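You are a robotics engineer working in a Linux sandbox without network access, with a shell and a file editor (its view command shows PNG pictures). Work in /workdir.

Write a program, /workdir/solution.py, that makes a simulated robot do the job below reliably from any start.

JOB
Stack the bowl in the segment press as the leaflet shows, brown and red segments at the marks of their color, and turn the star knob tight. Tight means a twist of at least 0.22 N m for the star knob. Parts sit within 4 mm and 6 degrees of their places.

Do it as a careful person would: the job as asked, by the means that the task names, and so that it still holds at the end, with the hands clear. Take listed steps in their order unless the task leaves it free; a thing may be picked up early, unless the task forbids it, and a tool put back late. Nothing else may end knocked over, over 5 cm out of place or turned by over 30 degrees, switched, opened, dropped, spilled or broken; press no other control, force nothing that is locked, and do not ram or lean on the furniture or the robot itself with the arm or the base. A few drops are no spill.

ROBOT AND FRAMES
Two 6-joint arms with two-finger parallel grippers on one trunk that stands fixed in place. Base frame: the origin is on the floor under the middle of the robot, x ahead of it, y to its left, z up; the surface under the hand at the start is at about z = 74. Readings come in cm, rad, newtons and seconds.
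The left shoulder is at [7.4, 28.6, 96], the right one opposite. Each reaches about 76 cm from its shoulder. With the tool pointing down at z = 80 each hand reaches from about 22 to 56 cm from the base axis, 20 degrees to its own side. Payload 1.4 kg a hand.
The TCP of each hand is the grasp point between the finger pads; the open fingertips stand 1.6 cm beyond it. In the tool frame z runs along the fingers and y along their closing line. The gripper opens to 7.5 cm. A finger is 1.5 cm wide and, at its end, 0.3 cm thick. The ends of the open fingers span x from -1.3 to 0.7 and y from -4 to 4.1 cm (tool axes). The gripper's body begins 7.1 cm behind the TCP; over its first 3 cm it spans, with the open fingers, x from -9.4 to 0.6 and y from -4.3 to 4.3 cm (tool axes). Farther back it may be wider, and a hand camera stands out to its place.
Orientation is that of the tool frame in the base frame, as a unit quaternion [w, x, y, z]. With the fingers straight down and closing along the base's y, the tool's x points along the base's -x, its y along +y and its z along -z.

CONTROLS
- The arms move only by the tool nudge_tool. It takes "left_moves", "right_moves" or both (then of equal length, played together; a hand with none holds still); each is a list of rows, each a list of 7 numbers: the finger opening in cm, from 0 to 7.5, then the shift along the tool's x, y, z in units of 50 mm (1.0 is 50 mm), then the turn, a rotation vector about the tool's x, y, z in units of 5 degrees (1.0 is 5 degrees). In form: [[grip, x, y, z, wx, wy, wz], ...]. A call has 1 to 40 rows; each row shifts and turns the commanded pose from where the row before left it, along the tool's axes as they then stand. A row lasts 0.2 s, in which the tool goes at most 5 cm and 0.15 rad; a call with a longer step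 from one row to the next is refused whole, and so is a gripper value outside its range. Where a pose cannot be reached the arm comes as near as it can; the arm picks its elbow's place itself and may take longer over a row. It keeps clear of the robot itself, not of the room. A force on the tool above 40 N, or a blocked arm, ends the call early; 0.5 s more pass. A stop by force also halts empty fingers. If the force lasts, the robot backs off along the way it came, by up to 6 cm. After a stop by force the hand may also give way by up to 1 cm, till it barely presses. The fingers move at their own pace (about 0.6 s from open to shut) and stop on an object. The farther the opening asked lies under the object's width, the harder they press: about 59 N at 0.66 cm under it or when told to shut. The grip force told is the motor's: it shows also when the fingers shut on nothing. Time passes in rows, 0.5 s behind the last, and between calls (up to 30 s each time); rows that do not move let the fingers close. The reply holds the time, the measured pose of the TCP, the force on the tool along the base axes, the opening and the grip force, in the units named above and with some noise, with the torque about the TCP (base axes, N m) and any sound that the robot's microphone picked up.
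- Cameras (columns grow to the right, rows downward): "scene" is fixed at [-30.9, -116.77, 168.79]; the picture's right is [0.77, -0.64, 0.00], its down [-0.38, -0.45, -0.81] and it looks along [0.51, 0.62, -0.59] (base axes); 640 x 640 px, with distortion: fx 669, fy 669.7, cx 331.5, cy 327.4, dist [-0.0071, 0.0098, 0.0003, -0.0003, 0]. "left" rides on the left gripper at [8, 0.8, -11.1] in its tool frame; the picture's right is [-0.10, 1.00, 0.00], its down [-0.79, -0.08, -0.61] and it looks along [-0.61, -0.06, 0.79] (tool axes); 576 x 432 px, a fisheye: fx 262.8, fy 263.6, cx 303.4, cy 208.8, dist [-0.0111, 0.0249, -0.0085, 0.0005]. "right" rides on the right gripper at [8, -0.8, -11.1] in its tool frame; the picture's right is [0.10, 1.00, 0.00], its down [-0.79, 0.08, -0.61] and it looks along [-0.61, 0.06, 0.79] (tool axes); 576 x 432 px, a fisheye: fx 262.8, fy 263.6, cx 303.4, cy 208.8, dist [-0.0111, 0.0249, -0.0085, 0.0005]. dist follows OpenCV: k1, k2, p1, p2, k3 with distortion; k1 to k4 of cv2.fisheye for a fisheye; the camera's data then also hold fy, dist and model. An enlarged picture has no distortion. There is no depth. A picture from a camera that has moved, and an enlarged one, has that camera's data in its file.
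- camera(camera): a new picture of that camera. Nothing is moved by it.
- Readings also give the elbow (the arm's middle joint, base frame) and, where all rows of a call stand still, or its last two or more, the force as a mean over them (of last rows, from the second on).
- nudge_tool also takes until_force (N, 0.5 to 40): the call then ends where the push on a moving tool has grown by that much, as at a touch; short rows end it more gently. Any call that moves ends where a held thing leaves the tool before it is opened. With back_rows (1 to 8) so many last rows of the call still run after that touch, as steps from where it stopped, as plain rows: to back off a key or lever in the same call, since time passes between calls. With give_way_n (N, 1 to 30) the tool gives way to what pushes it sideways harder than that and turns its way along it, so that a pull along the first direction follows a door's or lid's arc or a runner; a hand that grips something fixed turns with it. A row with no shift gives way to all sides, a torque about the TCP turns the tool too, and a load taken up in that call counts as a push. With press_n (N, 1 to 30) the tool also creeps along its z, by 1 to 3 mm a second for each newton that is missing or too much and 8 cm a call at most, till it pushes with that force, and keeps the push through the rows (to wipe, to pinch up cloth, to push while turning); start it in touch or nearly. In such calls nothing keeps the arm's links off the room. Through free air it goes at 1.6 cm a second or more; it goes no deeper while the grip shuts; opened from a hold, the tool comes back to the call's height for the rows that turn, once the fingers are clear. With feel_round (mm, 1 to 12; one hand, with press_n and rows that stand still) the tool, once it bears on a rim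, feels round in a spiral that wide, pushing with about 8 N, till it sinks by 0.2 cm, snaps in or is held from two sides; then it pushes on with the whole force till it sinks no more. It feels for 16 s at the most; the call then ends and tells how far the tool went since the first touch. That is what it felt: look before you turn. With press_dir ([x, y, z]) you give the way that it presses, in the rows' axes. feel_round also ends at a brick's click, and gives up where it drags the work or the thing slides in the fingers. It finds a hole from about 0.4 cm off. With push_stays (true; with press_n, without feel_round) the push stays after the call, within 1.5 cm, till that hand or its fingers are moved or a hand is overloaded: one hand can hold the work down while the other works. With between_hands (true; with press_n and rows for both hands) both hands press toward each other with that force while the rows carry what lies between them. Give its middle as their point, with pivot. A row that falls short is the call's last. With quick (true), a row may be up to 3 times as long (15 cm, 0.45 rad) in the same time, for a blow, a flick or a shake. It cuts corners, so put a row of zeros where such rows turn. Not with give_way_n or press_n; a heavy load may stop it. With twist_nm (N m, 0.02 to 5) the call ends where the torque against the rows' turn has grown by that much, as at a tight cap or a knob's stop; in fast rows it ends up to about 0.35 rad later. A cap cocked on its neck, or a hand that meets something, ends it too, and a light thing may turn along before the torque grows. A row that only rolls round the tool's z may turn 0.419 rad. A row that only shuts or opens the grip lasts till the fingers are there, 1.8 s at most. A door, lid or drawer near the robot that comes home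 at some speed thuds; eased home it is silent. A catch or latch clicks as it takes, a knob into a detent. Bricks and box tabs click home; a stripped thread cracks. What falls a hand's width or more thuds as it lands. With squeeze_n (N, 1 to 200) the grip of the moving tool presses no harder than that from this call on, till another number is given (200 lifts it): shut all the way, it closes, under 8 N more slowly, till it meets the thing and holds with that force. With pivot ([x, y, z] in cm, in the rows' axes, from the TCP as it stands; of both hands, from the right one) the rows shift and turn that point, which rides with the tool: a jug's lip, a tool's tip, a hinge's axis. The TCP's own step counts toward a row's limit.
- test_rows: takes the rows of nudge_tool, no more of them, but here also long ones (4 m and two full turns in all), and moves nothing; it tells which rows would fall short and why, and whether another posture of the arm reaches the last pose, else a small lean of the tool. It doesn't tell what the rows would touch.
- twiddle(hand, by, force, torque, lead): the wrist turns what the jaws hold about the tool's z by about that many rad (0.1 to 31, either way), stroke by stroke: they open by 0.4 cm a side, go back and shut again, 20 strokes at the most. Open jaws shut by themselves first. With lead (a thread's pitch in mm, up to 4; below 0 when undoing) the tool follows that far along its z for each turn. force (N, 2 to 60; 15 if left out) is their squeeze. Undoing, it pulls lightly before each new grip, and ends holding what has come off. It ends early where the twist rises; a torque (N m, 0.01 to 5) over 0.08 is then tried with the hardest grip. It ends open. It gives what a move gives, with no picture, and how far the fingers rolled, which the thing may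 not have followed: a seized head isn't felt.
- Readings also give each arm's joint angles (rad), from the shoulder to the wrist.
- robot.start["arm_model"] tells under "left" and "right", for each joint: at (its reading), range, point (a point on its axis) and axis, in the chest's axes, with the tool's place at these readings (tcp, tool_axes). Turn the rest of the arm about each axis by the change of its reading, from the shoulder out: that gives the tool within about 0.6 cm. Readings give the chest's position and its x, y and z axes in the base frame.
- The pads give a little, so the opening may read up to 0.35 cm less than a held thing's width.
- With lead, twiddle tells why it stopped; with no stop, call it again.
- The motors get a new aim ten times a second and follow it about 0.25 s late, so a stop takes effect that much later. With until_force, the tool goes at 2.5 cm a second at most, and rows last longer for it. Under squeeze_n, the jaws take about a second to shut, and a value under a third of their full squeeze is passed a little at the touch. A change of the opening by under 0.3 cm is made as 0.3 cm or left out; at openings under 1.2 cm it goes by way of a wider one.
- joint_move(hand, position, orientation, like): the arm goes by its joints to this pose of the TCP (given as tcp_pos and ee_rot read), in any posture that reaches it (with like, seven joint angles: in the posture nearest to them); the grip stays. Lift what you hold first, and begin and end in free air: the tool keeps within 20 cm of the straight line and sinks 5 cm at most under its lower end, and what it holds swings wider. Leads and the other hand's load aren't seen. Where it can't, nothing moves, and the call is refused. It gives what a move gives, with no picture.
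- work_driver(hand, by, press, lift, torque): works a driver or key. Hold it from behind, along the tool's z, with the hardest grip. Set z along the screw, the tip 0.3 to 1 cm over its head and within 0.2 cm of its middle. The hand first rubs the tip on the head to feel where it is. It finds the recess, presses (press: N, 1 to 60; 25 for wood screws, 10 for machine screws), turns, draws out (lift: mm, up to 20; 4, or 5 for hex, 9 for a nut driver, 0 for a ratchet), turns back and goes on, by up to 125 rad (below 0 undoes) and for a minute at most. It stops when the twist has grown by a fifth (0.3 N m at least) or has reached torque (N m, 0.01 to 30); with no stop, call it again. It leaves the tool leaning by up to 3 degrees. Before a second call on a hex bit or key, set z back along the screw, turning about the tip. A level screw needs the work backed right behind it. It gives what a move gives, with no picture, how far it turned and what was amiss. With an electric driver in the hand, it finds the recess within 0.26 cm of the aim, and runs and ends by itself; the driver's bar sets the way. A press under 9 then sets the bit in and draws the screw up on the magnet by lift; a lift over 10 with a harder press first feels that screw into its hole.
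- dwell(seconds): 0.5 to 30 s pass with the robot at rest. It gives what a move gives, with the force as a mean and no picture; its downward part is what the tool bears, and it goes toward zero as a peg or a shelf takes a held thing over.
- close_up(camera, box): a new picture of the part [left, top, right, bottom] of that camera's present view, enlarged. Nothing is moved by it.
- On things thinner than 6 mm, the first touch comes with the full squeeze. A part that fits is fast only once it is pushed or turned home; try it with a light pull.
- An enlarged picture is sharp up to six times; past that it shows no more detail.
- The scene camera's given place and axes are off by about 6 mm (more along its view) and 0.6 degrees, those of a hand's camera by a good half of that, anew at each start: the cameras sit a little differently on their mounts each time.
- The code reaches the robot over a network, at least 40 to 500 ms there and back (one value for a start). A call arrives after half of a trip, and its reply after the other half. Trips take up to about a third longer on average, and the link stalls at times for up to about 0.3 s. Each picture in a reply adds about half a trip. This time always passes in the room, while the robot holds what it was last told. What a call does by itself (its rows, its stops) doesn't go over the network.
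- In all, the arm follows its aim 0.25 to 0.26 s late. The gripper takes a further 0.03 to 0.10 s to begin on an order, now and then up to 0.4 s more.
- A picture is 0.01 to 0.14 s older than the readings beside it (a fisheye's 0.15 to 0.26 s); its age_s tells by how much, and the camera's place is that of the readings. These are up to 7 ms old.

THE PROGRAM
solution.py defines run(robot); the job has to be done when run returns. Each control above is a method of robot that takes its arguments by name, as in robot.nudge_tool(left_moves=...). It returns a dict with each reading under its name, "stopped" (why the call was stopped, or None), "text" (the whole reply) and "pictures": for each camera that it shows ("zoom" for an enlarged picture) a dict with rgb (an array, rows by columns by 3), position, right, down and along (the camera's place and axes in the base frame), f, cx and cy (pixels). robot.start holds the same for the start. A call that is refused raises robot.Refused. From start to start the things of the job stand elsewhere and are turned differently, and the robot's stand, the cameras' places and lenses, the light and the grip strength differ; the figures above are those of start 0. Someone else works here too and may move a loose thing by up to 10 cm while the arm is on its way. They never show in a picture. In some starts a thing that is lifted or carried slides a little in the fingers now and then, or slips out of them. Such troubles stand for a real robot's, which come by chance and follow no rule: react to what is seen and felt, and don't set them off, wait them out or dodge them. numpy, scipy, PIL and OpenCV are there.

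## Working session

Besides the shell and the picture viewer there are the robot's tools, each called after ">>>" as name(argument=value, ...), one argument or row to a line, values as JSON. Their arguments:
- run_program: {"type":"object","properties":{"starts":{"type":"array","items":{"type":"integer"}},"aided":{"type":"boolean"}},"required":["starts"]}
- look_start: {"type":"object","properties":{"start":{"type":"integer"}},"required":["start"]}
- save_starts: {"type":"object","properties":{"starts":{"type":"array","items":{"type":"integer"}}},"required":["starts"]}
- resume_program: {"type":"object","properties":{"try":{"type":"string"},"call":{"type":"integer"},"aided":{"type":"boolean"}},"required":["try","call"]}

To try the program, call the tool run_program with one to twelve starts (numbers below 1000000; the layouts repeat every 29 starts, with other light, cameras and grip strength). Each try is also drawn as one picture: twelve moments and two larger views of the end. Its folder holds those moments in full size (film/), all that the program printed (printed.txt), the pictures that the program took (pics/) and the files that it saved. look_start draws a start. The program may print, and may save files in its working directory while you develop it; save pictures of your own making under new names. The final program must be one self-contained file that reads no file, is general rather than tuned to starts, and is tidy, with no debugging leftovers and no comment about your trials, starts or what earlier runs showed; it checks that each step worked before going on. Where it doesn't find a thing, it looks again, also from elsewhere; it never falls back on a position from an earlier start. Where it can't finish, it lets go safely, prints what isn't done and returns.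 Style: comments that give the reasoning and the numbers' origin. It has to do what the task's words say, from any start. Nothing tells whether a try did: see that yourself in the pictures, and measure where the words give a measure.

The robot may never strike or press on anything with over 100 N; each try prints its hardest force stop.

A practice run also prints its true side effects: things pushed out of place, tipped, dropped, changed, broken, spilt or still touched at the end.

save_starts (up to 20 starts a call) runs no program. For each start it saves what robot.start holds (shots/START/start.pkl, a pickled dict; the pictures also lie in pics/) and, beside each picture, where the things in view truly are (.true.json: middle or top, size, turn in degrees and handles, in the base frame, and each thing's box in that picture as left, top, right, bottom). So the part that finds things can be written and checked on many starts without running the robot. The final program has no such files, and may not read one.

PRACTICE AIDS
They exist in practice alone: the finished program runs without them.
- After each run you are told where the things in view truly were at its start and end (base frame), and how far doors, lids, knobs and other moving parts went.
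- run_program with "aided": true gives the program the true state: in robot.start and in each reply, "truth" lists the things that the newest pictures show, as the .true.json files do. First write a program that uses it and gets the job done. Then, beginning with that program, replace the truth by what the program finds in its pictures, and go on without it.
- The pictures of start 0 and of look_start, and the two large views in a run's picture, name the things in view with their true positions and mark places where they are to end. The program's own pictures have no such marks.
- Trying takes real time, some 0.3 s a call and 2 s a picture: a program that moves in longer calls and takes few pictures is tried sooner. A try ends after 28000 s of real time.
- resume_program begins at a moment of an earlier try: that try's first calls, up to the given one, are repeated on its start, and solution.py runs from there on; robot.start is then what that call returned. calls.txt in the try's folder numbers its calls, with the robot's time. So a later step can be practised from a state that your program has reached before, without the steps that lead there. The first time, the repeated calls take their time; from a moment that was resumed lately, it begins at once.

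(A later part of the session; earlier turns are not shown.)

```bash
cd /workdir/runs; ls; nproc; uptime; cut -c1-190 013_start0/trace.txt | grep -v "  step" | head -230
```

```text
003_start0
004_start3
005_start0
006_start0
007_start0
008_start0
009_start3
009_start7
010_start14
010_start15
010_start17
010_start23
010_start25
010_start28
010_start3
010_start8
011_start0
011_start1
012_start0
012_start1
012_start11
012_start2
012_start5
012_start9
013_start0
013_start1
013_start2
013_start4
013_start5
013_start9
2
 18:24:30 up  4:44,  0 users,  load average: 0.00, 0.01, 0.08
   9.3 z0 mount left True [-1.1 -0.7 -2.3 -1.4  2.6  0. ]
  29.2 z7 mount right True [ 1.6  0.3  2.  -3.1  1.4 -1.2]
  85.8 z21 press [ 37.7 -20.3  75.5] 89.56 board [ 47.6 -20.6] [20.2 43.7]
  85.8 z21 map wr[ 36 -40]t0 mr[ 44 -60]t0 pr[ 66 -64]t12 ss[51  2]t1 bd[ 56 -36]t1 ms[37  2]t0 ms[43  2]t0 ms[30  2]t0 ms[31 -5]t1 ms[37 -5]t1 ms[43 -5]t1 ws[43  8]t0 ws[31  9]t0 ws[38  9]t
  85.8 z21 PLAN [call 46] walnut segment [30.6  8.5 76.4] t0 lean 0 pinch 0 right -> seat 180 effort 0 lean 0 cost 10 cpu 20 wall 110
 117.8 z22    refit TARGET walnut segment [30.6  8.5 76.4] 0.97 [-1.6  3.   6.2  1.3  0.1  0.5]
 126.7 z23    held 0.89 122 [ 0.4  0.1 -0.1 -0.   0.2  0.1] open 2.33
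 138.7 z25 gate [  0.3   0.7 -10.    0.1  -0.1   0. ]
 140.1 z26 gate [-2.3  0.1 -6.4  0.1  0.3 -0.1]
 141.4 z27 gate [ 0.6  0.3 -1.   0.2 -0.7 -0.1]
 142.8 z28 gate [ 0.4  0.1 -0.4  0.2 -0.7 -0. ]
 146.6 z29 down [ 1.8 -0.  -7.3  0.2 -0.3  0. ]
 151.1 z31 gate [  0.   -0.7 -11.7  -0.    0.1   0.1]
 152.5 z32 gate [ 0.4 -0.6 -5.5  0.  -0.4  0.2]
 153.9 z33 gate [-0.7 -0.2 -3.2 -0.  -0.2 -0.3]
 155.2 z34 gate [-0.7 -0.1 -1.1  0.  -0.3 -0.3]
 156.6 z35 gate [ 0.5  0.2  1.   0.  -0.7 -0.4]
 158.2 z36 gate [ 0.5 -0.1  1.1  0.  -0.7  0. ]
 159.5 z37 gate [ 0.2 -0.1  0.3  0.  -0.5  0.1]
 163.5 z38 down [-0.6  0.  -1.2 -0.   0.   0. ]
 167.1 z39 LEFT walnut segment [ 0.2 -0.3  0.1  0.1 -0.4  0.2] 0.81 99
 167.1 z39 PLAN [call 92] walnut segment [38.2  9.8 77. ] t1 lean 16 pinch 0 right -> seat 60 effort 0 lean 15 cost 11 cpu 22 wall 207
 175.9 z40    refit TARGET walnut segment [38.2  9.8 77. ] 0.96 [-0.3 -0.8  0.2  0.5  0.5  0.2]
 187.0 z41    held 0.94 122 [-1.2 -0.   1.2  0.6  1.9  0.2] open 2.33
 196.4 z43 gate [-2.   1.1 -9.9  0.   0.   0.2]
 197.8 z44 gate [-1.2  0.8 -6.7  0.1 -0.2  0.3]
 199.1 z45 gate [-0.3  0.2 -3.7  0.1 -0.6  0.2]
 204.4 z46 down [-0.8 -0.4  0.3  0.4  0.1 -0.1]
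 207.8 z47 LEFT walnut segment [-0.2  0.6  0.2  0.3 -0.4 -0.3] 0.72 97
 207.8 z47 PLAN [call 117] walnut segment [43.   8.6 77. ] t1 lean 21 pinch 0 right -> seat -60 effort 0 lean 20 cost 13 cpu 24 wall 263
 216.1 z48    refit TARGET walnut segment [43.   8.6 77. ] 0.03 [19.1 14.7 16.3  0.  -0.  10. ]
 216.1 z48 PICK FAILED 4.25
 216.1 z48 PLAN [call 119] padauk segment [35.3 20.3 77. ] t1 lean 29 pinch 0 left -> seat 0 effort 0 lean 30 cost 15 cpu 25 wall 272
 229.1 z49    refit TARGET padauk segment [35.3 20.3 77. ] 0.95 [-1.  -7.  -6.2 -0.1 -0.2 -0.8]
 238.1 z50    held 0.9 122 [ 0.6 -0.  -0.9  0.1  0.8 -0. ] open 2.33
 243.4 z52 gate [-1.6 -2.4 -5.3 -0.5 -0.4 -0.2]
 244.8 z53 gate [ 0.  -1.9 -2.3 -0.3 -0.5 -0.3]
 246.3 z54 gate [ 2.1  0.3 -1.8 -0.  -0.8  0.2]
 247.9 z55 gate [ 0.4 -1.1  1.1 -0.6 -0.3  0.1]
 249.4 z56 gate [-0.4  0.4  1.  -0.1 -0.1 -0.3]
 250.8 z57 gate [-1.1  0.5  0.8 -0.2  0.2 -0.1]
 252.9 z58 gate [-0.6  0.8  0.8 -0.3  0.1  0.1]
 260.6 z59 down [-0.2  0.9 -3.   0.1  0.5  0.3]
 265.3 z61 gate [ -1.5   0.6 -12.9   0.4  -0.   -0.1]
 266.8 z62 gate [-0.2 -0.3 -6.3  0.2 -0.7  0. ]
 268.1 z63 gate [-0.9  0.5 -4.9  0.4 -0.5  0. ]
 269.5 z64 gate [-0.5 -0.2 -0.7  0.3 -0.7  0.1]
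 270.9 z65 gate [-0.5 -0.4 -0.4  0.3 -0.7  0.1]
 272.3 z66 gate [ 1.  -1.3  3.   0.2 -1.   0. ]
 274.4 z67 gate [ 0.5 -0.3  3.2  0.5 -0.9  0.1]
 278.0 z68 down [-1.   0.2 -0.3  1.  -0.2  0.7]
 281.4 z69 LEFT padauk segment [-0.3  0.3  0.   0.  -0.4  0.3] 0.82 96
 281.4 z69 PLAN [call 173] padauk segment [40.9 16.9 76.2] t1 lean 34 pinch 0 left -> seat 120 effort 0 lean 35 cost 17 cpu 27 wall 373
 286.9 z70    refit TARGET padauk segment [40.9 16.9 76.2] 0.98 [ 2.3 -2.  -1.1 -1.2 -0.  -0.6]
 286.9 z70 PICK FAILED 4.25
 286.9 z70 PLAN [call 175] walnut segment [49.1  9.2 76.1] t0 lean 5 pinch 0 left -> [32.9 11.1] t0 effort 1 lean 5 cost 22 cpu 28 wall 378
 290.3 z71    refit TARGET walnut segment [49.1  9.2 76.1] 0.96 [-2.7  3.1  3.3 -0.3 -0.1 -0.2]
 300.4 z72    held 0.88 122 [-2.  -0.1  2.3  0.5 -0.1 -0.6] open 2.33
 310.0 z74    refit TARGET walnut segment [32.9 11.  76.6] 0.98 [-0.   1.8 -3.3  0.3  0.2 -1.3]
 310.0 z74 PLAN [call 190] walnut segment [32.9 11.1 76.3] t0 lean 0 pinch 0 right -> seat -60 effort 0 lean 0 cost 10 cpu 28 wall 403
 323.0 z75    refit TARGET walnut segment [32.9 11.1 76.3] 0.98 [-0.5  1.8  8.6  0.4 -0.5  0.2]
 333.7 z76    held 0.86 122 [-0.7  0.2 -1.7 -0.4 -0.2 -0.1] open 2.33
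 339.7 z78 gate [  0.5   1.8 -10.8   0.1   0.1   0. ]
 341.0 z79 gate [ 0.5 -0.6 -6.1 -0.5 -0.1  0. ]
 342.4 z80 gate [ 0.6 -0.6 -0.7 -0.4 -0.4  0. ]
 343.8 z81 gate [ 0.4  0.7 -0.1  0.  -0.3  0. ]
 345.3 z82 gate [ 0.5  0.7  0.1  0.  -0.3  0. ]
 346.6 z83 gate [ 0.5  0.6  0.2  0.  -0.3  0. ]
 348.0 z84 gate [ 0.6  0.6  0.3  0.  -0.3  0. ]
 352.2 z85 down [-0.6  0.8  1.2  0.2  0.3  0. ]
 355.7 z86 LEFT walnut segment [ 0.8 -0.1  0.  -0.1 -0.1  0.5] 0.77 97
 355.7 z86 PLAN [call 224] padauk segment [41.3 17.1 77.1] t0 lean 35 pinch 0 left -> seat 120 effort 0 lean 35 cost 17 cpu 30 wall 468
 367.9 z87    refit TARGET padauk segment [41.3 17.1 77.1] 0.98 [-1.8 -3.9 -9.6 -0.4  0.1  0. ]
 367.9 z87 PICK FAILED 4.22
 367.9 z87 PLAN [call 227] padauk segment [25.4 27.1 75.1] t90 lean 24 pinch 0 left -> [38.8  9.5] t20 effort 1 lean 50 cost 33 cpu 31 wall 478
 372.9 z88    refit TARGET padauk segment [25.4 27.1 75.1] 0.98 [ -2.8 -14.2   3.    0.    1.3   1.4]
 374.2 z89    refit TARGET padauk segment [25.2 25.7 75.4] 0.98 [-0.5 -0.4 -0.1  0.3 -0.   0.1]
 384.5 z90    held 0.94 122 [-0.7 -0.   1.6  0.1  0.3 -0.3] open 2.36
 395.9 z92    refit TARGET padauk segment [38.5  9.4 76.6] 0.9 [-3.8  3.5 -4.7  0.1 -0.  14.9]
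 395.9 z92 PLAN [call 245] padauk segment [38.2  9.8 76.1] t0 lean 5 pinch 0 right -> seat 120 effort 0 lean 5 cost 12 cpu 32 wall 508
 410.0 z93    refit TARGET padauk segment [38.2  9.8 76.1] 0.97 [-3.9  4.5  9.7  0.3 -0.2 -0.3]
 419.2 z94    held 0.94 121 [-1.   0.1  0.7  0.2 -0.3  0.2] open 2.33
 431.1 z96 gate [ -0.5   0.6 -10.7   0.    0.1   0. ]
 432.5 z97 gate [ 1.   0.6 -5.1  0.1 -0.7  0.1]
 433.8 z98 gate [ 1.1  0.4 -3.5  0.1 -0.8 -0. ]
 435.2 z99 gate [-0.8  0.2  0.7  0.1  0.2  0.1]
 436.6 z100 gate [-0.7  0.3  0.9  0.1  0.3 -0.5]
 438.2 z101 gate [-0.7 -0.4  1.4  0.1  0.1  0.1]
 439.8 z102 gate [ 0.1 -0.5  0.8  0.1  0.   0.2]
 444.5 z103 down [-0.3  0.3  0.9  0.9 -0.5 -0.1]
 448.3 z104 LEFT padauk segment [ 0.6 -0.3 -0.1 -0.   0.  -1.2] 0.75 97
 448.3 z104 PLAN [call 278] padauk segment [41.  17.1 77.1] t1 lean 1 pinch 0 left -> [32.9 11.1] t0 effort 1 lean 0 cost 22 cpu 34 wall 571
 459.2 z105    refit TARGET padauk segment [41.  17.1 77.1] 0.97 [-0.7 -2.4 -8.6 -0.7  0.3 -0.5]
 469.9 z106    held 0.94 122 [-1.6 -0.1  1.3  0.  -0.4 -0.4] open 2.33
 479.5 z108    refit TARGET padauk segment [33.2 10.8 76.6] 0.99 [-0.7  2.6 -3.3  0.2  0.3  0.8]
 479.5 z108 PLAN [call 295] padauk segment [33.1 11.1 76.3] t0 lean 0 pinch 0 right -> seat -120 effort 0 lean 0 cost 10 cpu 34 wall 599
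 492.6 z109    refit TARGET padauk segment [33.1 11.1 76.3] 0.98 [ 0.5  1.6  7.6  0.3 -0.3  0.4]
 503.3 z110    held 0.88 121 [-1.  -0.1 -0.2  0.  -0.2  0.5] open 2.33
 512.4 z112 gate [ 1.5  2.  -9.3  0.  -0.2  0.2]
 513.8 z113 gate [ 1.3  0.9 -5.4 -0.3 -0.3  0.2]
 515.2 z114 gate [-0.1 -0.2 -3.6 -0.6 -0.1  0.3]
 521.9 z115 down [-0.5 -0.7 -2.3 -0.9  0.2  0.3]
 526.9 z116 LEFT padauk segment [ 0.1  0.6 -0.1  0.2 -0.3 -0.9] 0.87 98
 526.9 z116 PLAN [call 323] maple segment [36.7  1.4 76.8] t0 lean 0 pinch 0 right -> seat -150 effort 0 lean 0 cost 10 cpu 36 wall 659
 531.6 z117    refit TARGET maple segment [36.7  1.4 76.8] 0.95 [-0.4  1.4  2.5  1.  -0.  -0.1]
 541.0 z118    held 0.77 122 [-1.7 -0.1  1.2  0.3  2.6  0.4] open 2.33
 546.1 z119    held 0.88 122 [-0.2  0.2  0.7 -0.3 -2.9 -0.5] open 2.33
 547.7 z120 gate [-0.3  0.9 -8.9 -0.2 -0.1  0. ]
 549.1 z121 gate [-4.2  0.4 -7.3 -0.2  0.5  0.1]
 550.7 z122 gate [-1.1  0.1 -4.   0.  -0.4  0.1]
 552.1 z123 gate [ 1.2  0.5 -0.1  0.2 -1.1  0.2]
 553.4 z124 gate [ 1.   0.3 -0.1  0.2 -1.1  0.2]
 554.8 z125 gate [ 0.4  0.  -0.5  0.2 -1.   0.3]
 560.4 z126 down [-0.5 -0.7  1.  -0.   0.4 -0.3]
 563.8 z127 LEFT maple segment [ 0.5 -0.1 -0.  -0.2  0.3  0.5] 0.86 93
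 563.8 z127 PLAN [call 353] maple segment [36.5 -5.3 77. ] t0 lean 0 pinch 0 right -> seat -90 effort 0 lean 0 cost 10 cpu 38 wall 707
 568.8 z128    refit TARGET maple segment [36.5 -5.3 77. ] 0.96 [ 0.2  1.1 -1.1  1.1 -0.5  0.2]
 576.8 z129    held 0.79 119 [ 0.1  0.   0.4 -0.4 -0.3  0.1] open 2.33
 582.0 z131 gate [ 0.3  2.6 -7.1 -0.  -0.1  0. ]
 583.4 z132 gate [ 0.4  1.  -6.8 -0.1 -0.1  0.2]
 584.8 z133 gate [ 0.2 -0.8 -2.2 -0.1 -0.2  0.2]
 586.4 z134 gate [ 1.4 -0.4  0.7  0.2 -0.6  0.1]
 587.8 z135 gate [ 1.5 -0.4  0.9  0.2 -0.6  0.1]
 589.2 z136 gate [-0.4  0.5  1.   0.5 -0.1  0.2]
 590.8 z137 gate [-0.4 -0.2  1.2  0.3 -0.2  0.1]
 596.9 z138 down [-1.7 -1.8 -4.2 -0.2  0.6  0. ]
 599.5 z139    held 0.76 122 [-0.3  0.1 -0.  -0.3  4.  -0.2] open 2.33
 601.6 z140 gate [ -3.2  -2.5 -14.5  -0.4   0.6   0.1]
 603.0 z141 gate [ 0.8 -0.5 -5.6 -0.4  0.6  0. ]
 604.6 z142 gate [-1.9  0.2 -3.9 -0.4  1.  -0.2]
 606.2 z143 gate [ 1.   1.   2.9 -0.1 -0.  -0.2]
 607.9 z144    held 0.76 122 [-1.  -0.2  1.1  1.  -6.  -0.1] open 2.33
 607.9 z144 gate [ 0.7 -2.1  3.3 -6.4  1.1 -0.1]
 610.5 z145 gate [ 0.3 -0.3 -2.5 -0.   0.4 -0.1]
 615.8 z146 down [ 0.2  0.3 -5.5  1.  -0.4  0.3]
 618.4 z147    held 0.76 122 [ 1.   0.2 -1.1 -0.7  5.9  0.2] open 2.33
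 620.4 z148 gate [-0.3  0.8 -7.7 -0.  -0.1  0.1]
 621.8 z149 gate [-1.8  0.4 -7.5 -0.1  0.2  0.2]
 623.1 z150    held 0.88 112 [ 2.3 -0.4 -2.4  0.9 -1.8  0.6] open 2.33
 623.1 z150 gate [ 1.1  1.7 -3.9 -2.4  0.9  0.4]
 625.3 z151 gate [ 2.5  1.3  3.4 -0.4  1.1  0. ]
 626.7 z152 gate [ 0.3 -0.1 -0.4  0.1 -0.2  0.1]
 633.4 z153 down [ 0.1  0.9 -0.9  0.5 -0.9  0.3]
 637.0 z154 LEFT maple segment [ 0.7 -0.  -0.1 -0.4 -0.  -0.3] 0.88 95
 637.0 z154 PLAN [call 422] maple segment [42.8 -5.2 76.8] t1 lean 1 pinch 0 right -> seat 150 effort 0 lean 0 cost 10 cpu 41 wall 830
 640.9 z155    refit TARGET maple segment [42.8 -5.2 76.8] 0.96 [ 1.3 -0.   0.8  0.1  0.1  0.1]
 651.6 z156    held 0.78 116 [-0.2 -0.1  0.7  0.7 -0.6 -0. ] open 2.33
 662.0 z158 gate [ 0.2  0.  -9.1 -0.1 -0.1  0.2]
 663.4 z159 gate [-0.3 -0.1 -5.6 -0.1 -0.2  0.2]
 664.8 z160 gate [ 0.6  0.3 -2.   0.1 -0.7  0.1]
 666.1 z161 gate [-0.4  0.3  1.1  0.1 -0.4 -0.1]
 670.7 z162 down [-0.4  0.3 -0.3  0.3 -0.   0. ]
 674.0 z163 LEFT maple segment [ 0.  -0.6 -0.1  0.1  0.3  0.2] 0.87 93
 674.0 z163 PLAN [call 449] maple segment [30.5  1.8 76.9] t1 lean 1 pinch 0 right -> seat 90 effort 0 lean 0 cost 10 cpu 42 wall 879
 687.1 z164    refit TARGET maple segment [30.5  1.8 76.9] 0.95 [-0.6 -1.1  0.8  0.2 -0.2 -0.1]
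 695.0 z165    held 0.8 122 [-1.2  0.   1.   0.2 -0.8  0.1] open 2.33
 708.1 z166    held 0.82 122 [ 0.1 -0.  -0.5  0.3  2.8 -0. ] open 2.33
 710.2 z167 gate [ -1.6   0.4 -10.7  -0.6   0.4  -0.1]
 711.6 z168 gate [-0.1  1.2 -6.1  0.4 -0.1  0.1]
 713.0 z169 gate [-0.2  0.3 -2.9  0.4 -0.3  0. ]
 717.1 z170    held 0.7 106 [ -1.7  -0.5  -5.6  -1.3 -30.7   2.8] open 2.33
 717.1 z170 down [ 0.8  1.5 -5.7 31.1  0.9  3.1]
 721.2 z171    held 0.86 117 [ 2.3  0.4  4.7  1.6 30.6 -2.4] open 2.33
 725.3 z172 gate [ 2.5  0.5 -9.  -0.6 -1.   0. ]
 726.6 z173 gate [-0.6  0.9 -7.4  0.  -0.2  0.1]
 728.0 z174 gate [-1.8 -0.4 -3.  -0.1 -0.5 -0. ]
 729.4 z175 gate [-3.4 -0.8 -3.1 -0.2 -0.1 -0. ]
 730.9 z176    held 0.78 110 [-1.1 -0.1  1.1  0.2 -3.9  0.2] open 2.33
 730.9 z176 gate [ 0.   2.   2.5  4.  -1.5  0.3]
 733.1 z177 gate [ 2.9  1.3  1.4  0.  -0.4 -0.1]
 734.5 z178 gate [ 0.8  0.4  1.  -0.4  0.1 -0.2]
 737.8 z179 down [ 0.2  1.3 -0.9 -0.4 -0.6 -0. ]
 741.5 z180 LEFT maple segment [-0.1 -0.1 -0.1  0.4  0.1  0.2] 0.86 96
 741.5 z180 PLAN [call 493] maple segment [30.3 -5.2 76.9] t2 lean 29 pinch 0 left -> seat -30 effort 0 lean 30 cost 15 cpu 46 wall 970
 753.9 z181    refit TARGET maple segment [30.3 -5.2 76.9] 0.93 [ 1.7 -6.4 -4.3 -2.1 -0.4  0.1]
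 763.0 z182    held 0.9 122 [-0.2 -0.1 -0.6  0.1  0.8  0. ] open 2.33
 763.0 z182 REPLAN False
 763.0 z182   -> left -> [32.7 -4. ] t15 effort 1 lean 15
 772.6 z184    refit TARGET maple segment [32.7 -3.9 76.6] 0.96 [-0.2  2.8 -1.4 -0.3 -0.3 -4.1]
 772.6 z184 PLAN [call 509] maple segment [32.7 -3.7 76.5] t0 lean 0 pinch 0 right -> seat 30 effort 0 lean 0 cost 10 cpu 47 wall 1003
 785.5 z185    refit TARGET maple segment [32.7 -3.7 76.5] 0.96 [-0.8  2.9  3.8  0.4  0.2  0.2]
 794.4 z186    held 0.81 122 [-0.9  0.   0.3  0.2 -0.3 -0.1] open 2.33
 801.1 z188 gate [ 2.3  2.1 -8.1 -0.1 -0.1  0. ]
 802.5 z189 gate [-0.6 -0.2 -6.3 -0.7  0.3 -0. ]
 803.8 z190 gate [ 0.4 -0.7 -2.3 -0.8 -0.2 -0.2]
 805.4 z191 gate [-0.1 -1.   0.  -0.8 -0.2  0.1]
 806.8 z192 gate [ 0.6  0.1  2.2 -0.4 -0.4  0.1]
 808.3 z193 gate [-0.7  0.6  0.6 -0.3 -0.   0.1]
 809.8 z194 gate [-0.5 -0.   0.3 -0.5 -0.1  0.3]
 816.3 z195 down [-0.3 -0.  -0.2 -0.4 -0.8 -0. ]
 820.2 z196 LEFT maple segment [ 0.3  0.4 -0.1 -0.1  0.2  0.1] 0.9 91
 820.2 z196 PLAN [call 542] maple segment [43.   1.6 77. ] t1 lean 29 pinch 0 left -> seat -30 effort 0 lean 30 cost 15 cpu 48 wall 1062
 839.4 z197    refit TARGET maple segment [43.   1.6 77. ] 0.93 [-0.9 -4.4 -7.2 -1.3 -0.   0.1]
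 846.6 z198    held 0.89 122 [-1.3 -0.1  0.5  0.5 -0.1  0.1] open 2.33
 846.6 z198 REPLAN False
 846.6 z198   -> left -> [40.2 -4. ] t15 effort 1 lean 15
 856.1 z200    refit TARGET maple segment [40.3 -4.1 76.6] 0.97 [-0.7  4.6 -2.1 -0.2 -0.4 -2.9]
 856.1 z200 PLAN [call 557] maple segment [40.2 -3.7 76.4] t0 lean 0 pinch 0 right -> seat -30 effort 0 lean 0 cost 10 cpu 49 wall 1097
 869.7 z201    refit TARGET maple segment [40.2 -3.7 76.4] 0.96 [-0.   2.1  4.3  0.2  0.1  0.2]
 877.7 z202    held 0.81 122 [-0.6  0.1  0.4 -0.3  0.   0.2] open 2.33
 883.1 z204 gate [  1.4   0.1 -10.7  -0.3   0.2  -0.1]
 884.5 z205 gate [ 2.7  0.7 -4.  -0.1 -0.5 -0.1]
 885.9 z206 gate [-1.4  0.3 -3.  -0.2  0.5 -0.1]
 887.2 z207 gate [-0.5  0.4 -1.  -0.2  0.1 -0.1]
 888.6 z208 gate [ 0.1  0.2  0.  -0.3 -0.1  0. ]
 891.4 z209 down [-0.1  0.5 -0.4 -0.2 -0.6  0.2]
 895.0 z210 LEFT maple segment [ 0.3  0.1 -0.1  0.1  0.3  0.6] 0.86 92
 895.0 z210 PLAN [call 584] spider [51.8  1.  78.6] t1 lean 21 pinch 1 right -> seat 60 effort 0 lean 20 cost 14 cpu 50 wall 1147
 898.9 z211    refit TARGET spider [51.8  1.  78.6] 0.83 [ 0.7  3.4  6.4 -0.3 -1.2 -0.1]
 910.3 z212    held 0.72 324 [ 1.3  0.2 -1.4  0.5  0.   0.4] open 0.53
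 915.8 z214 gate [ 1.4  0.5 -6.3  0.2 -0.7 -0.2]
 917.2 z215 gate [ 1.2  0.4 -6.3  0.2 -0.7 -0.2]
 918.6 z216 gate [-0.3  0.4 -1.8  0.2  0.1 -0.1]
 926.9 z217 down [ 0.3  1.3 -1.9 -0.8  0.5 -0.3]
 934.1 z218 seat [-1.1  0.1 -0.  -0.1 -0.1 -0.1] [-7.9 -0.   1.3]
 938.0 z219 LEFT spider [-0.9  0.1  0.1 -0.  -0.  -1.4] 0.19 296
 949.0 z220 LEFT spider [-1.  -0.2  0.2 -0.5 -0.  -1.3] 0.23 377
 953.9 z221 LEFT spider [-0.8 -0.3  0.6 -0.2 -0.2 -0.2] 0.19 316
 953.9 z221 HUNT spider [ 37.4 -20.5  82.3]
 974.8 z224   -> [ 37.6 -20.5  82.5]
 974.8 z224 PLAN [call 620] spider [ 37.6 -20.5  82.5] t0 lean 0 pinch 1 right -> seat 60 effort 0 lean 0 cost 10 cpu 55 wall 1266
 980.6 z225    refit TARGET spider [ 37.6 -20.5  82.5] 0.75 [ 1.   0.2 -2.1  0.4 -0.1 -0.1]
 989.9 z226    held 0.6 321 [ 0.5 -0.  -2.3 -0.1 -0.3  0.1] open 0.53
 998.6 z226 END cpu 56.64 wall 1311.74
```

```bash
cd /workdir/runs; for r in 2 4; do echo "== $r"; cut -c1-170 013_start$r/trace.txt | grep -v -E "  step| gate |refit TARGET" ; done
```

```text
== 2
   8.6 z0 mount left True [ 3.2  1.8  0.7 -1.8 -0.1 -0.2]
  29.0 z7 mount right True [ 2.9  4.  -3.7  2.3 -0.8 -2.8]
  88.9 z21 press [ 38.3 -20.4  75.5] 89.76 board [ 48.1 -20.3] [20.1 43.3]
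  88.9 z21 map wr[ 31 -39]t0 mr[ 44 -59]t0 pr[ 62 -60]t1 ss[57  5]t0 bd[ 55 -22]t1 ms[24  3]t90 ms[43  4]t0 ms[38 -5]t1 ms[37  2]t0 ms[45 -2]t1 ms[33 -6]t1 ws[31  8]t0 ws
  88.9 z21 PLAN [call 45] walnut segment [31.1  8.5 76.4] t0 lean 0 pinch 0 right -> seat 180 effort 0 lean 0 cost 10 cpu 17 wall 102
 130.8 z23    held 0.91 122 [-2.1 -0.  -1.5  0.2 -0.9  0.2] open 2.35
 157.1 z32 down [-0.5 -0.4  1.2  0.3 -0.5  0.1]
 161.0 z33 LEFT walnut segment [ 0.4 -0.5  0.1  0.1 -0.4  0.1] 0.84 95
 161.0 z33 PLAN [call 80] walnut segment [37.3  8.8 77.1] t1 lean 11 pinch 0 right -> seat -60 effort 0 lean 10 cost 11 cpu 19 wall 181
 180.2 z35    held 0.86 122 [ 0.3 -0.3  0.1  0.4 -0.3  0.6] open 2.35
 198.5 z42 down [-0.2 -0.7 -3.2 -0.2  0.2  0.2]
 201.2 z43    held 0.91 122 [-0.1  0.1  0.   0.   2.  -0.5] open 2.35
 210.6 z47 down [ 0.9 -0.  -0.5 -0.7 -0.6  0.1]
 214.7 z48 LEFT walnut segment [ 0.6  0.9  0.1  0.2  0.2 -0. ] 0.91 95
 214.7 z48 PLAN [call 122] padauk segment [37.4 15.8 77.2] t1 lean 26 pinch 0 right -> seat 120 effort 0 lean 25 cost 14 cpu 21 wall 259
 228.1 z50    held 0.94 122 [-1.1  0.   0.2 -0.3 -0.3  0.2] open 2.35
 261.1 z59 down [ 1.1  1.2 -5.  -0.4 -0.2 -0.4]
 275.8 z66 down [-0.4  0.7  0.  -0.1  0.4 -0.2]
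 280.5 z67 LEFT padauk segment [ 0.6 -0.8  0.  -0.2 -0.  -0.6] 0.87 95
 280.5 z67 PLAN [call 171] walnut segment [44.9 13.6 77. ] t1 lean 15 pinch 0 left -> seat 60 effort 0 lean 15 cost 14 cpu 23 wall 369
 301.8 z69    held 0.93 122 [-0.2 -0.1  1.1 -0.6  0.3  0.2] open 2.35
 320.6 z76 down [-0.4  0.1 -2.2  0.3  0.3  0.2]
 326.6 z77 LEFT walnut segment [ 1.   0.1 -0.1 -0.1  0.2  1. ] 0.62 105
 326.6 z77 PLAN [call 203] padauk segment [35.4 22.9 77.2] t1 lean 29 pinch 0 left -> seat 0 effort 0 lean 30 cost 15 cpu 25 wall 421
 346.1 z78 PICK FAILED 4.25
 346.1 z78 PLAN [call 212] padauk segment [35.3 22.3 76.4] t0 lean 30 pinch 0 left -> seat 0 effort 0 lean 30 cost 15 cpu 25 wall 437
 359.3 z81    held 0.96 122 [-0.  -0.2  0.2  0.2  0.3  0.2] open 2.35
 359.3 z81 REPLAN False
 359.3 z81   -> left -> [33.4 11.3] t15 effort 1 lean 15
 370.2 z83 PLAN [call 229] padauk segment [33.  11.6 76.5] t1 lean 1 pinch 0 right -> seat 0 effort 0 lean 0 cost 10 cpu 26 wall 467
 392.5 z85    held 0.96 122 [-0.7  0.1 -1.   0.4 -0.2 -0.2] open 2.35
 414.1 z94 down [-0.4 -0.2 -1.3  0.3 -0.  -0.1]
 417.9 z95 LEFT padauk segment [ 0.3  0.2  0.  -0.  -0.1  1. ] 0.72 96
 417.9 z95 PLAN [call 263] padauk segment [42.2 25.7 75. ] t90 lean 35 pinch 2 left -> [31.8  5.3] t20 effort 1 lean 35 cost 43 cpu 28 wall 532
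 438.9 z97    held 0.97 133 [ 0.4 -0.1  0.5 -0.2  0.3 -0.1] open 3.26
 451.4 z99 PLAN [call 280] padauk segment [31.5  5.  76.6] t0 lean 0 pinch 0 right -> seat -120 effort 0 lean 0 cost 10 cpu 29 wall 564
 474.8 z101    held 0.95 122 [-1.3  0.   0.6  0.1 -0.5  0. ] open 2.35
 490.4 z106 down [-0.3 -0.8  0.4  0.2 -0.   0.1]
 494.2 z107 LEFT padauk segment [ 0.1  0.5 -0.   0.2 -0.3 -1.3] 0.75 96
 494.2 z107 PLAN [call 306] maple segment [32.8 -6.  76.7] t1 lean 1 pinch 0 right -> seat 90 effort 0 lean 0 cost 10 cpu 30 wall 615
 507.9 z109    held 0.88 122 [-0.6 -0.1 -0.4  0.4  0.  -0.1] open 2.35
 515.3 z110    held 0.86 122 [-0.2  0.1  0.1 -0.2  2.  -0.3] open 2.35
 525.8 z114 down [ 1.8  0.4 -5.1  0.7 -0.2 -0.1]
 538.0 z121    held 0.86 122 [-1.3  0.1  1.3 -0.6 -5.2 -0.3] open 2.35
 547.5 z123 down [ 1.4  0.5 -3.6 -1.  -0.7  0.6]
 550.0 z124    held 0.86 122 [ 1.  -0.1 -1.3  0.5  3.3  0.2] open 2.35
 566.2 z132    held 0.76 122 [ -3.6  -0.1  -1.4   1.  -17.   -0.5] open 2.35
 566.2 z132 down [-0.5  4.4 -0.2 17.3 -0.9 -0.3]
 570.2 z133 LEFT maple segment [-0.6  0.2 -0.1  0.2  0.   0.5] 0.89 91
 570.2 z133 PLAN [call 371] maple segment [37.6 -4.9 76.7] t1 lean 1 pinch 0 right -> seat -150 effort 0 lean 0 cost 10 cpu 34 wall 737
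 592.7 z135    held 0.75 122 [ -1.4   0.2  -0.4  -0.5 -10.3   0.2] open 2.35
 592.7 z135 REPLAN False
 592.7 z135   -> right -> [39.2 -6.7] t0 effort 1 lean 10
 602.3 z137 PLAN [call 387] maple segment [39.1 -7.1 76.9] t0 lean 0 pinch 0 right -> seat -150 effort 0 lean 0 cost 10 cpu 35 wall 770
 615.9 z139    held 0.85 122 [-1.1  0.1  1.1  0.  -0.5 -0. ] open 2.35
 633.4 z145 down [ 1.8 -0.2 -7.5  0.5 -0.9  0.2]
 651.6 z152 down [-0.3 -0.3 -2.1 -0.4 -0.3 -0.1]
 657.1 z153 LEFT maple segment [-0.  -0.4  0.  -0.1  0.1  0.1] 0.88 94
 657.1 z153 PLAN [call 433] maple segment [37.2  1.8 76.9] t0 lean 0 pinch 0 right -> seat -90 effort 0 lean 0 cost 10 cpu 37 wall 863
 673.4 z155    held 0.81 122 [ 0.5 -0.1  3.4  0.   2.8  0.1] open 2.35
 687.5 z160    held 0.79 121 [ -3.    0.2  -2.1  -0.7 -17.1  -0.8] open 2.35
 687.5 z160 down [  0.4  -3.   -2.1 -16.2  -0.7  -0.8]
 695.2 z161 LEFT maple segment [ 0.3  0.3 -0.  -0.3  0.1 -0.7] 0.93 95
 695.2 z161 PLAN [call 460] maple segment [44.1 -2.1 76.9] t0 lean 5 pinch 0 right -> seat 30 effort 0 lean 5 cost 10 cpu 38 wall 922
 705.6 z163    held 0.88 122 [-0.9 -0.  -0.6 -0.5  2.4  0.1] open 2.35
 720.5 z168 down [-0.2 -0.2 -0.6  0.2  0.1 -0.2]
 724.1 z169 LEFT maple segment [ 0.2  0.2 -0.  -0.2  0.1  0.2] 0.88 93
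 724.1 z169 PLAN [call 483] maple segment [43.2  4.2 76.9] t0 lean 15 pinch 0 right -> seat -30 effort 0 lean 15 cost 11 cpu 40 wall 961
 736.7 z171    held 0.87 122 [ 1.   0.2 -0.8 -0.8  1.9 -0.7] open 2.35
 739.7 z172    held 0.87 122 [-0.3 -0.1  0.5  0.1 -2.1  0.3] open 2.35
 751.6 z177 down [-0.5  1.   0.5 -0.4 -0.3 -0.1]
 755.3 z178 LEFT maple segment [0.6 0.3 0.  0.1 0.1 0.5] 0.81 94
 755.3 z178 PLAN [call 509] maple segment [24.   2.8 75.6] t89 lean 31 pinch 2 right -> [33.2 -3.7] t20 effort 1 lean 40 cost 43 cpu 41 wall 1009
 768.0 z180    held 0.86 130 [-0.2  0.1 -0.3  0.3  0.1 -0.1] open 3.26
 782.9 z182 PLAN [call 523] maple segment [32.7 -3.8 77. ] t1 lean 1 pinch 0 right -> seat 150 effort 0 lean 0 cost 10 cpu 42 wall 1041
 796.4 z184    held 0.75 122 [-1.   0.   0.2 -0.6 -5.7  0.4] open 2.35
 813.7 z185    held 0.88 122 [-0.6 -0.   0.6  0.6  5.3  0.1] open 2.35
 830.1 z193 down [-0.1  0.   0.3  0.4  1.   0.1]
 834.6 z194 LEFT maple segment [-0.1 -0.5  0.   0.   0.1  0.2] 0.9 92
 834.6 z194 PLAN [call 554] spider [56.9  4.8 79. ] t0 lean 40 pinch 1 right -> seat 60 effort 0 lean 40 cost 19 cpu 45 wall 1128
 852.5 z196    held 0.88 297 [-0.6  0.1 -1.5 -0.2  0.  -0.1] open 0.54
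 873.8 z205 down [ 0.7 -0.7  0.3 -0.2 -0.9 -0.2]
 879.1 z206 seat [ 0.8 -0.7 -0.9  0.2  0.3 -0.4] [0.  1.3 6.6]
 883.9 z207 LEFT spider [-0.1 -0.4  0.5 -0.  -0.1  2. ] 0.86 399
 883.9 z207 PLAN [call 588] walnut ring [ 30.5 -39.1  76.7] t0 lean 0 pinch 0 right -> seat 0 effort 0 lean 0 cost 10 cpu 46 wall 1210
 902.5 z209    held 0.83 335 [-2.1  0.2  0.8 -0.1 -0.3 -1.8] open 2.41
 928.1 z216 down [ 0.   0.3 -1.6  0.5  0.4  0.1]
 930.4 z217 seat [-0.5 -0.2 -1.7  0.1  0.3  0.3] [-9.8 -2.5  1. ]
 934.2 z218 LEFT walnut ring [-1.  -0.3 -1.2  0.1 -0.1  0.2] 0.86 470
 934.2 z218 PLAN [call 621] maple ring [ 44.  -59.1  76.7] t0 lean 10 pinch 0 right -> seat 0 effort 0 lean 10 cost 11 cpu 48 wall 1294
 943.4 z219 END cpu 48.61 wall 1300.28
== 4
  10.2 z0 mount left True [ 1.6 -2.1 -5.2 -0.  -0.5  0.4]
  35.7 z7 mount right True [-5.2  3.   2.2 -5.3  1.2  1.2]
 105.2 z21 press [ 38.8 -19.4  75.5] 89.98 board [ 48.5 -19.5] [20.1 43.7]
 105.2 z21 map wr[ 37 -39]t0 mr[ 45 -55]t0 pr[ 64 -57]t1 ss[61 -1]t0 bd[ 61 -17]t1 ms[29  1]t0 ms[43  3]t0 ms[32 -4]t1 ms[37  3]t0 ms[44 -4]t1 ms[38 -4]t1 ws[31 11]t0 ws[
 105.2 z21 PLAN [call 45] walnut segment [31.5 11.1 76.4] t0 lean 5 pinch 0 right -> seat 180 effort 0 lean 5 cost 10 cpu 23 wall 111
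 144.5 z22    refit  walnut segment [37.  10.8 76.3] 0.26 [ 18.1  36.4   2.8   1.7  93.4 -46. ]
 158.3 z23    held 0.91 117 [ 0.3 -0.1  0.2  0.1 -0.2 -0.2] open 2.32
 190.2 z32 down [ 0.9 -0.6 -7.4  0.1 -0.5  0. ]
 208.3 z37 down [-0.6 -0.   1.1 -0.3 -0.1 -0. ]
 213.1 z38 LEFT walnut segment [ 0.5 -0.2  0.1  0.1 -0.4  0.4] 0.8 98
 213.1 z38 PLAN [call 93] padauk segment [35.4 16.2 76.4] t0 lean 20 pinch 0 right -> seat 0 effort 0 lean 20 cost 13 cpu 25 wall 240
 236.2 z40    held 0.93 122 [-3.1 -0.1  1.1  0.5 -1.5  0.5] open 2.36
 261.9 z48 down [ 2.1  0.9 -7.7  0.3 -0.1 -0. ]
 265.2 z49    held 0.93 122 [ 0.2 -0.1 -0.4 -0.1  2.5  0.2] open 2.36
 278.9 z53 down [-0.4  0.2  0.1  0.2  0.   0.1]
 283.7 z54 LEFT padauk segment [ 0.4  0.2  0.2 -0.2 -0.4 -0.5] 0.88 99
 283.7 z54 PLAN [call 136] walnut segment [40.6 16.4 77.4] t1 lean 9 pinch 0 left -> seat 60 effort 0 lean 10 cost 13 cpu 27 wall 350
 310.4 z57    held 0.91 122 [-0.1 -0.   0.9 -0.5  0.3 -0.2] open 2.36
 316.0 z58    press left 0.78 576 [ 6.5  2.  -0.1  0.5 -0.3  0.6]
 340.9 z66 down [-0.1 -0.2  0.5 -0.3  0.5 -0. ]
 345.7 z67 LEFT walnut segment [ 0.5  0.  -0.   0.2 -0.   1.3] 0.71 107
 345.7 z67 PLAN [call 171] walnut segment [42.9 11.8 76.4] t0 lean 25 pinch 0 right -> seat -60 effort 0 lean 25 cost 16 cpu 29 wall 432
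 377.0 z69    held 0.96 122 [-0.8  0.  -0.3 -0.1 -0.1 -0.2] open 2.36
 377.0 z69 REPLAN False
 377.0 z69   -> right -> [33.2 11.8] t10 effort 1 lean 15
 392.7 z71 PLAN [call 188] walnut segment [32.9 11.1 77.1] t0 lean 0 pinch 0 right -> seat -60 effort 0 lean 0 cost 10 cpu 30 wall 481
 411.6 z73    held 0.93 119 [-1.6 -0.   0.3  0.5 -0.8  0.4] open 2.32
 448.4 z82 down [-0.1  0.9  0.2 -0.5 -0.2 -0.2]
 453.2 z83 LEFT walnut segment [ 0.3 -0.2  0.1 -0.2 -0.1  0.5] 0.91 97
 453.2 z83 PLAN [call 220] padauk segment [44.7 17.8 77.1] t1 lean 35 pinch 0 left -> seat 120 effort 0 lean 35 cost 17 cpu 31 wall 555
 476.4 z85    held 0.95 122 [ 1.   0.1 -0.9 -0.7  0.9 -0.7] open 2.36
 476.4 z85 REPLAN False
 476.4 z85   -> left -> [33.2 11.8] t20 effort 1 lean 15
 488.4 z87 PLAN [call 236] padauk segment [32.7 11.9 76.3] t0 lean 5 pinch 0 right -> seat 120 effort 0 lean 5 cost 10 cpu 33 wall 592
 518.7 z89    held 0.96 122 [ 0.4  0.  -0.9  0.3 -0.1 -0.5] open 2.36
 548.0 z98 down [ 0.2 -0.   0.1  0.1 -0.2 -0.1]
 553.0 z99 LEFT padauk segment [-0.5  0.2  0.1  0.3  0.1 -0.4] 0.87 95
 553.0 z99 PLAN [call 271] padauk segment [24.9 17.1 75.8] t89 lean 31 pinch 2 left -> [33.2 11.8] t20 effort 1 lean 40 cost 44 cpu 35 wall 678
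 577.7 z101    held 0.97 125 [-2.  -0.1  1.9  0.5  0.5 -0.2] open 3.15
 593.1 z103 PLAN [call 286] padauk segment [33.  12.2 76.2] t1 lean 9 pinch 0 right -> seat -120 effort 0 lean 10 cost 11 cpu 36 wall 714
 625.0 z105    held 0.89 122 [-1.   0.1  0.3  0.3 -0.2  0.2] open 2.36
 645.7 z111 down [-0.4 -1.  -1.   0.6  0.1  0.1]
 650.7 z112 LEFT padauk segment [ 0.1  0.2 -0.   0.4 -0.3 -0.4] 0.73 98
 650.7 z112 PLAN [call 313] maple segment [31.7 -3.9 76.8] t1 lean 1 pinch 0 right -> seat 90 effort 0 lean 0 cost 10 cpu 37 wall 780
 667.2 z114    held 0.89 122 [-2.8  0.1 -0.8 -0.2 -0.8 -0.5] open 2.32
 681.8 z115    held 0.86 122 [ 0.1  0.  -0.4  0.   2.1 -0.2] open 2.32
 700.1 z122 down [-0.5  0.2 -0.7  0.8 -0.5  0.2]
 704.7 z123 LEFT maple segment [-0.4  0.1 -0.   0.3  0.  -0.4] 0.85 98
 704.7 z123 PLAN [call 342] maple segment [29.1  1.  76.1] t1 lean 1 pinch 0 right -> seat 30 effort 0 lean 0 cost 10 cpu 39 wall 854
 731.5 z125    held 0.83 122 [-1.8  0.1  1.1 -0.2 -0.7  0.2] open 2.32
 748.2 z130 down [-0.3 -0.2  1.3 -0.4 -0.1 -0.3]
 753.0 z131 LEFT maple segment [ 0.3  0.4 -0.   0.   0.1 -0.2] 0.9 91
 753.0 z131 PLAN [call 367] maple segment [37.2 -4.3 76.9] t1 lean 1 pinch 0 right -> seat -150 effort 0 lean 0 cost 10 cpu 40 wall 909
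 771.4 z133    held 0.81 122 [-0.4 -0.   1.1 -0.3 -0.3  0.1] open 2.32
 801.6 z142 down [-0.1 -0.3  0.2 -0.5  0.6 -0.4]
 806.4 z143 LEFT maple segment [ 0.4 -0.1  0.  -0.1  0.1 -0.1] 0.93 91
 806.4 z143 PLAN [call 400] maple segment [43.5 -4.1 76.9] t1 lean 1 pinch 0 right -> seat -90 effort 0 lean 0 cost 10 cpu 42 wall 977
 825.6 z145    held 0.82 122 [-1.   0.  -0.9 -0.3 -0.4  0.2] open 2.36
 843.6 z151 down [ 1.1 -0.8 -0.4 -0.1 -0.9  0.2]
 848.7 z152 LEFT maple segment [ 1.   0.3 -0.  -0.2 -0.   0.9] 0.96 90
 848.7 z152 PLAN [call 425] maple segment [37.2  2.8 76.8] t1 lean 1 pinch 0 right -> seat 150 effort 0 lean 0 cost 10 cpu 43 wall 1031
 864.9 z154    held 0.77 122 [-0.3 -0.1  0.9  0.2 -0.6  0.1] open 2.32
 874.7 z155    held 0.84 114 [ 0.2 -0.1 -0.3  0.9  0.5  0. ] open 2.32
 897.5 z163 down [-0.6  0.3 -0.3 -0.1  0.   0.1]
 902.3 z164 LEFT maple segment [-0.7 -0.3 -0.1 -0.   0.1  1. ] 0.89 97
 902.3 z164 PLAN [call 456] maple segment [43.4  2.8 77. ] t1 lean 29 pinch 0 left -> seat -30 effort 0 lean 30 cost 15 cpu 45 wall 1098
 927.0 z166    held 0.89 122 [-3.   0.   0.4 -0.4  0.8 -0.3] open 2.36
 927.0 z166 REPLAN False
 927.0 z166   -> left -> [45.3 -3.1] t15 effort 1 lean 15
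 939.2 z168 PLAN [call 472] maple segment [44.9 -2.4 76.5] t0 lean 0 pinch 0 right -> seat -30 effort 0 lean 0 cost 10 cpu 46 wall 1139
 967.5 z170    held 0.83 122 [ 0.4  0.   0.8  0.2 -0.8 -0.4] open 2.32
 989.0 z176 down [-2.6 -1.1 -5.   0.4  0.5 -0.5]
1013.4 z183 down [-3.3 -1.  -4.2 -0.6  0.9 -0.2]
1041.4 z192 down [ 1.9  1.8 -7.5 -0.5 -0.1  0.2]
1048.1 z193 END cpu 48.59 wall 1300.35
```

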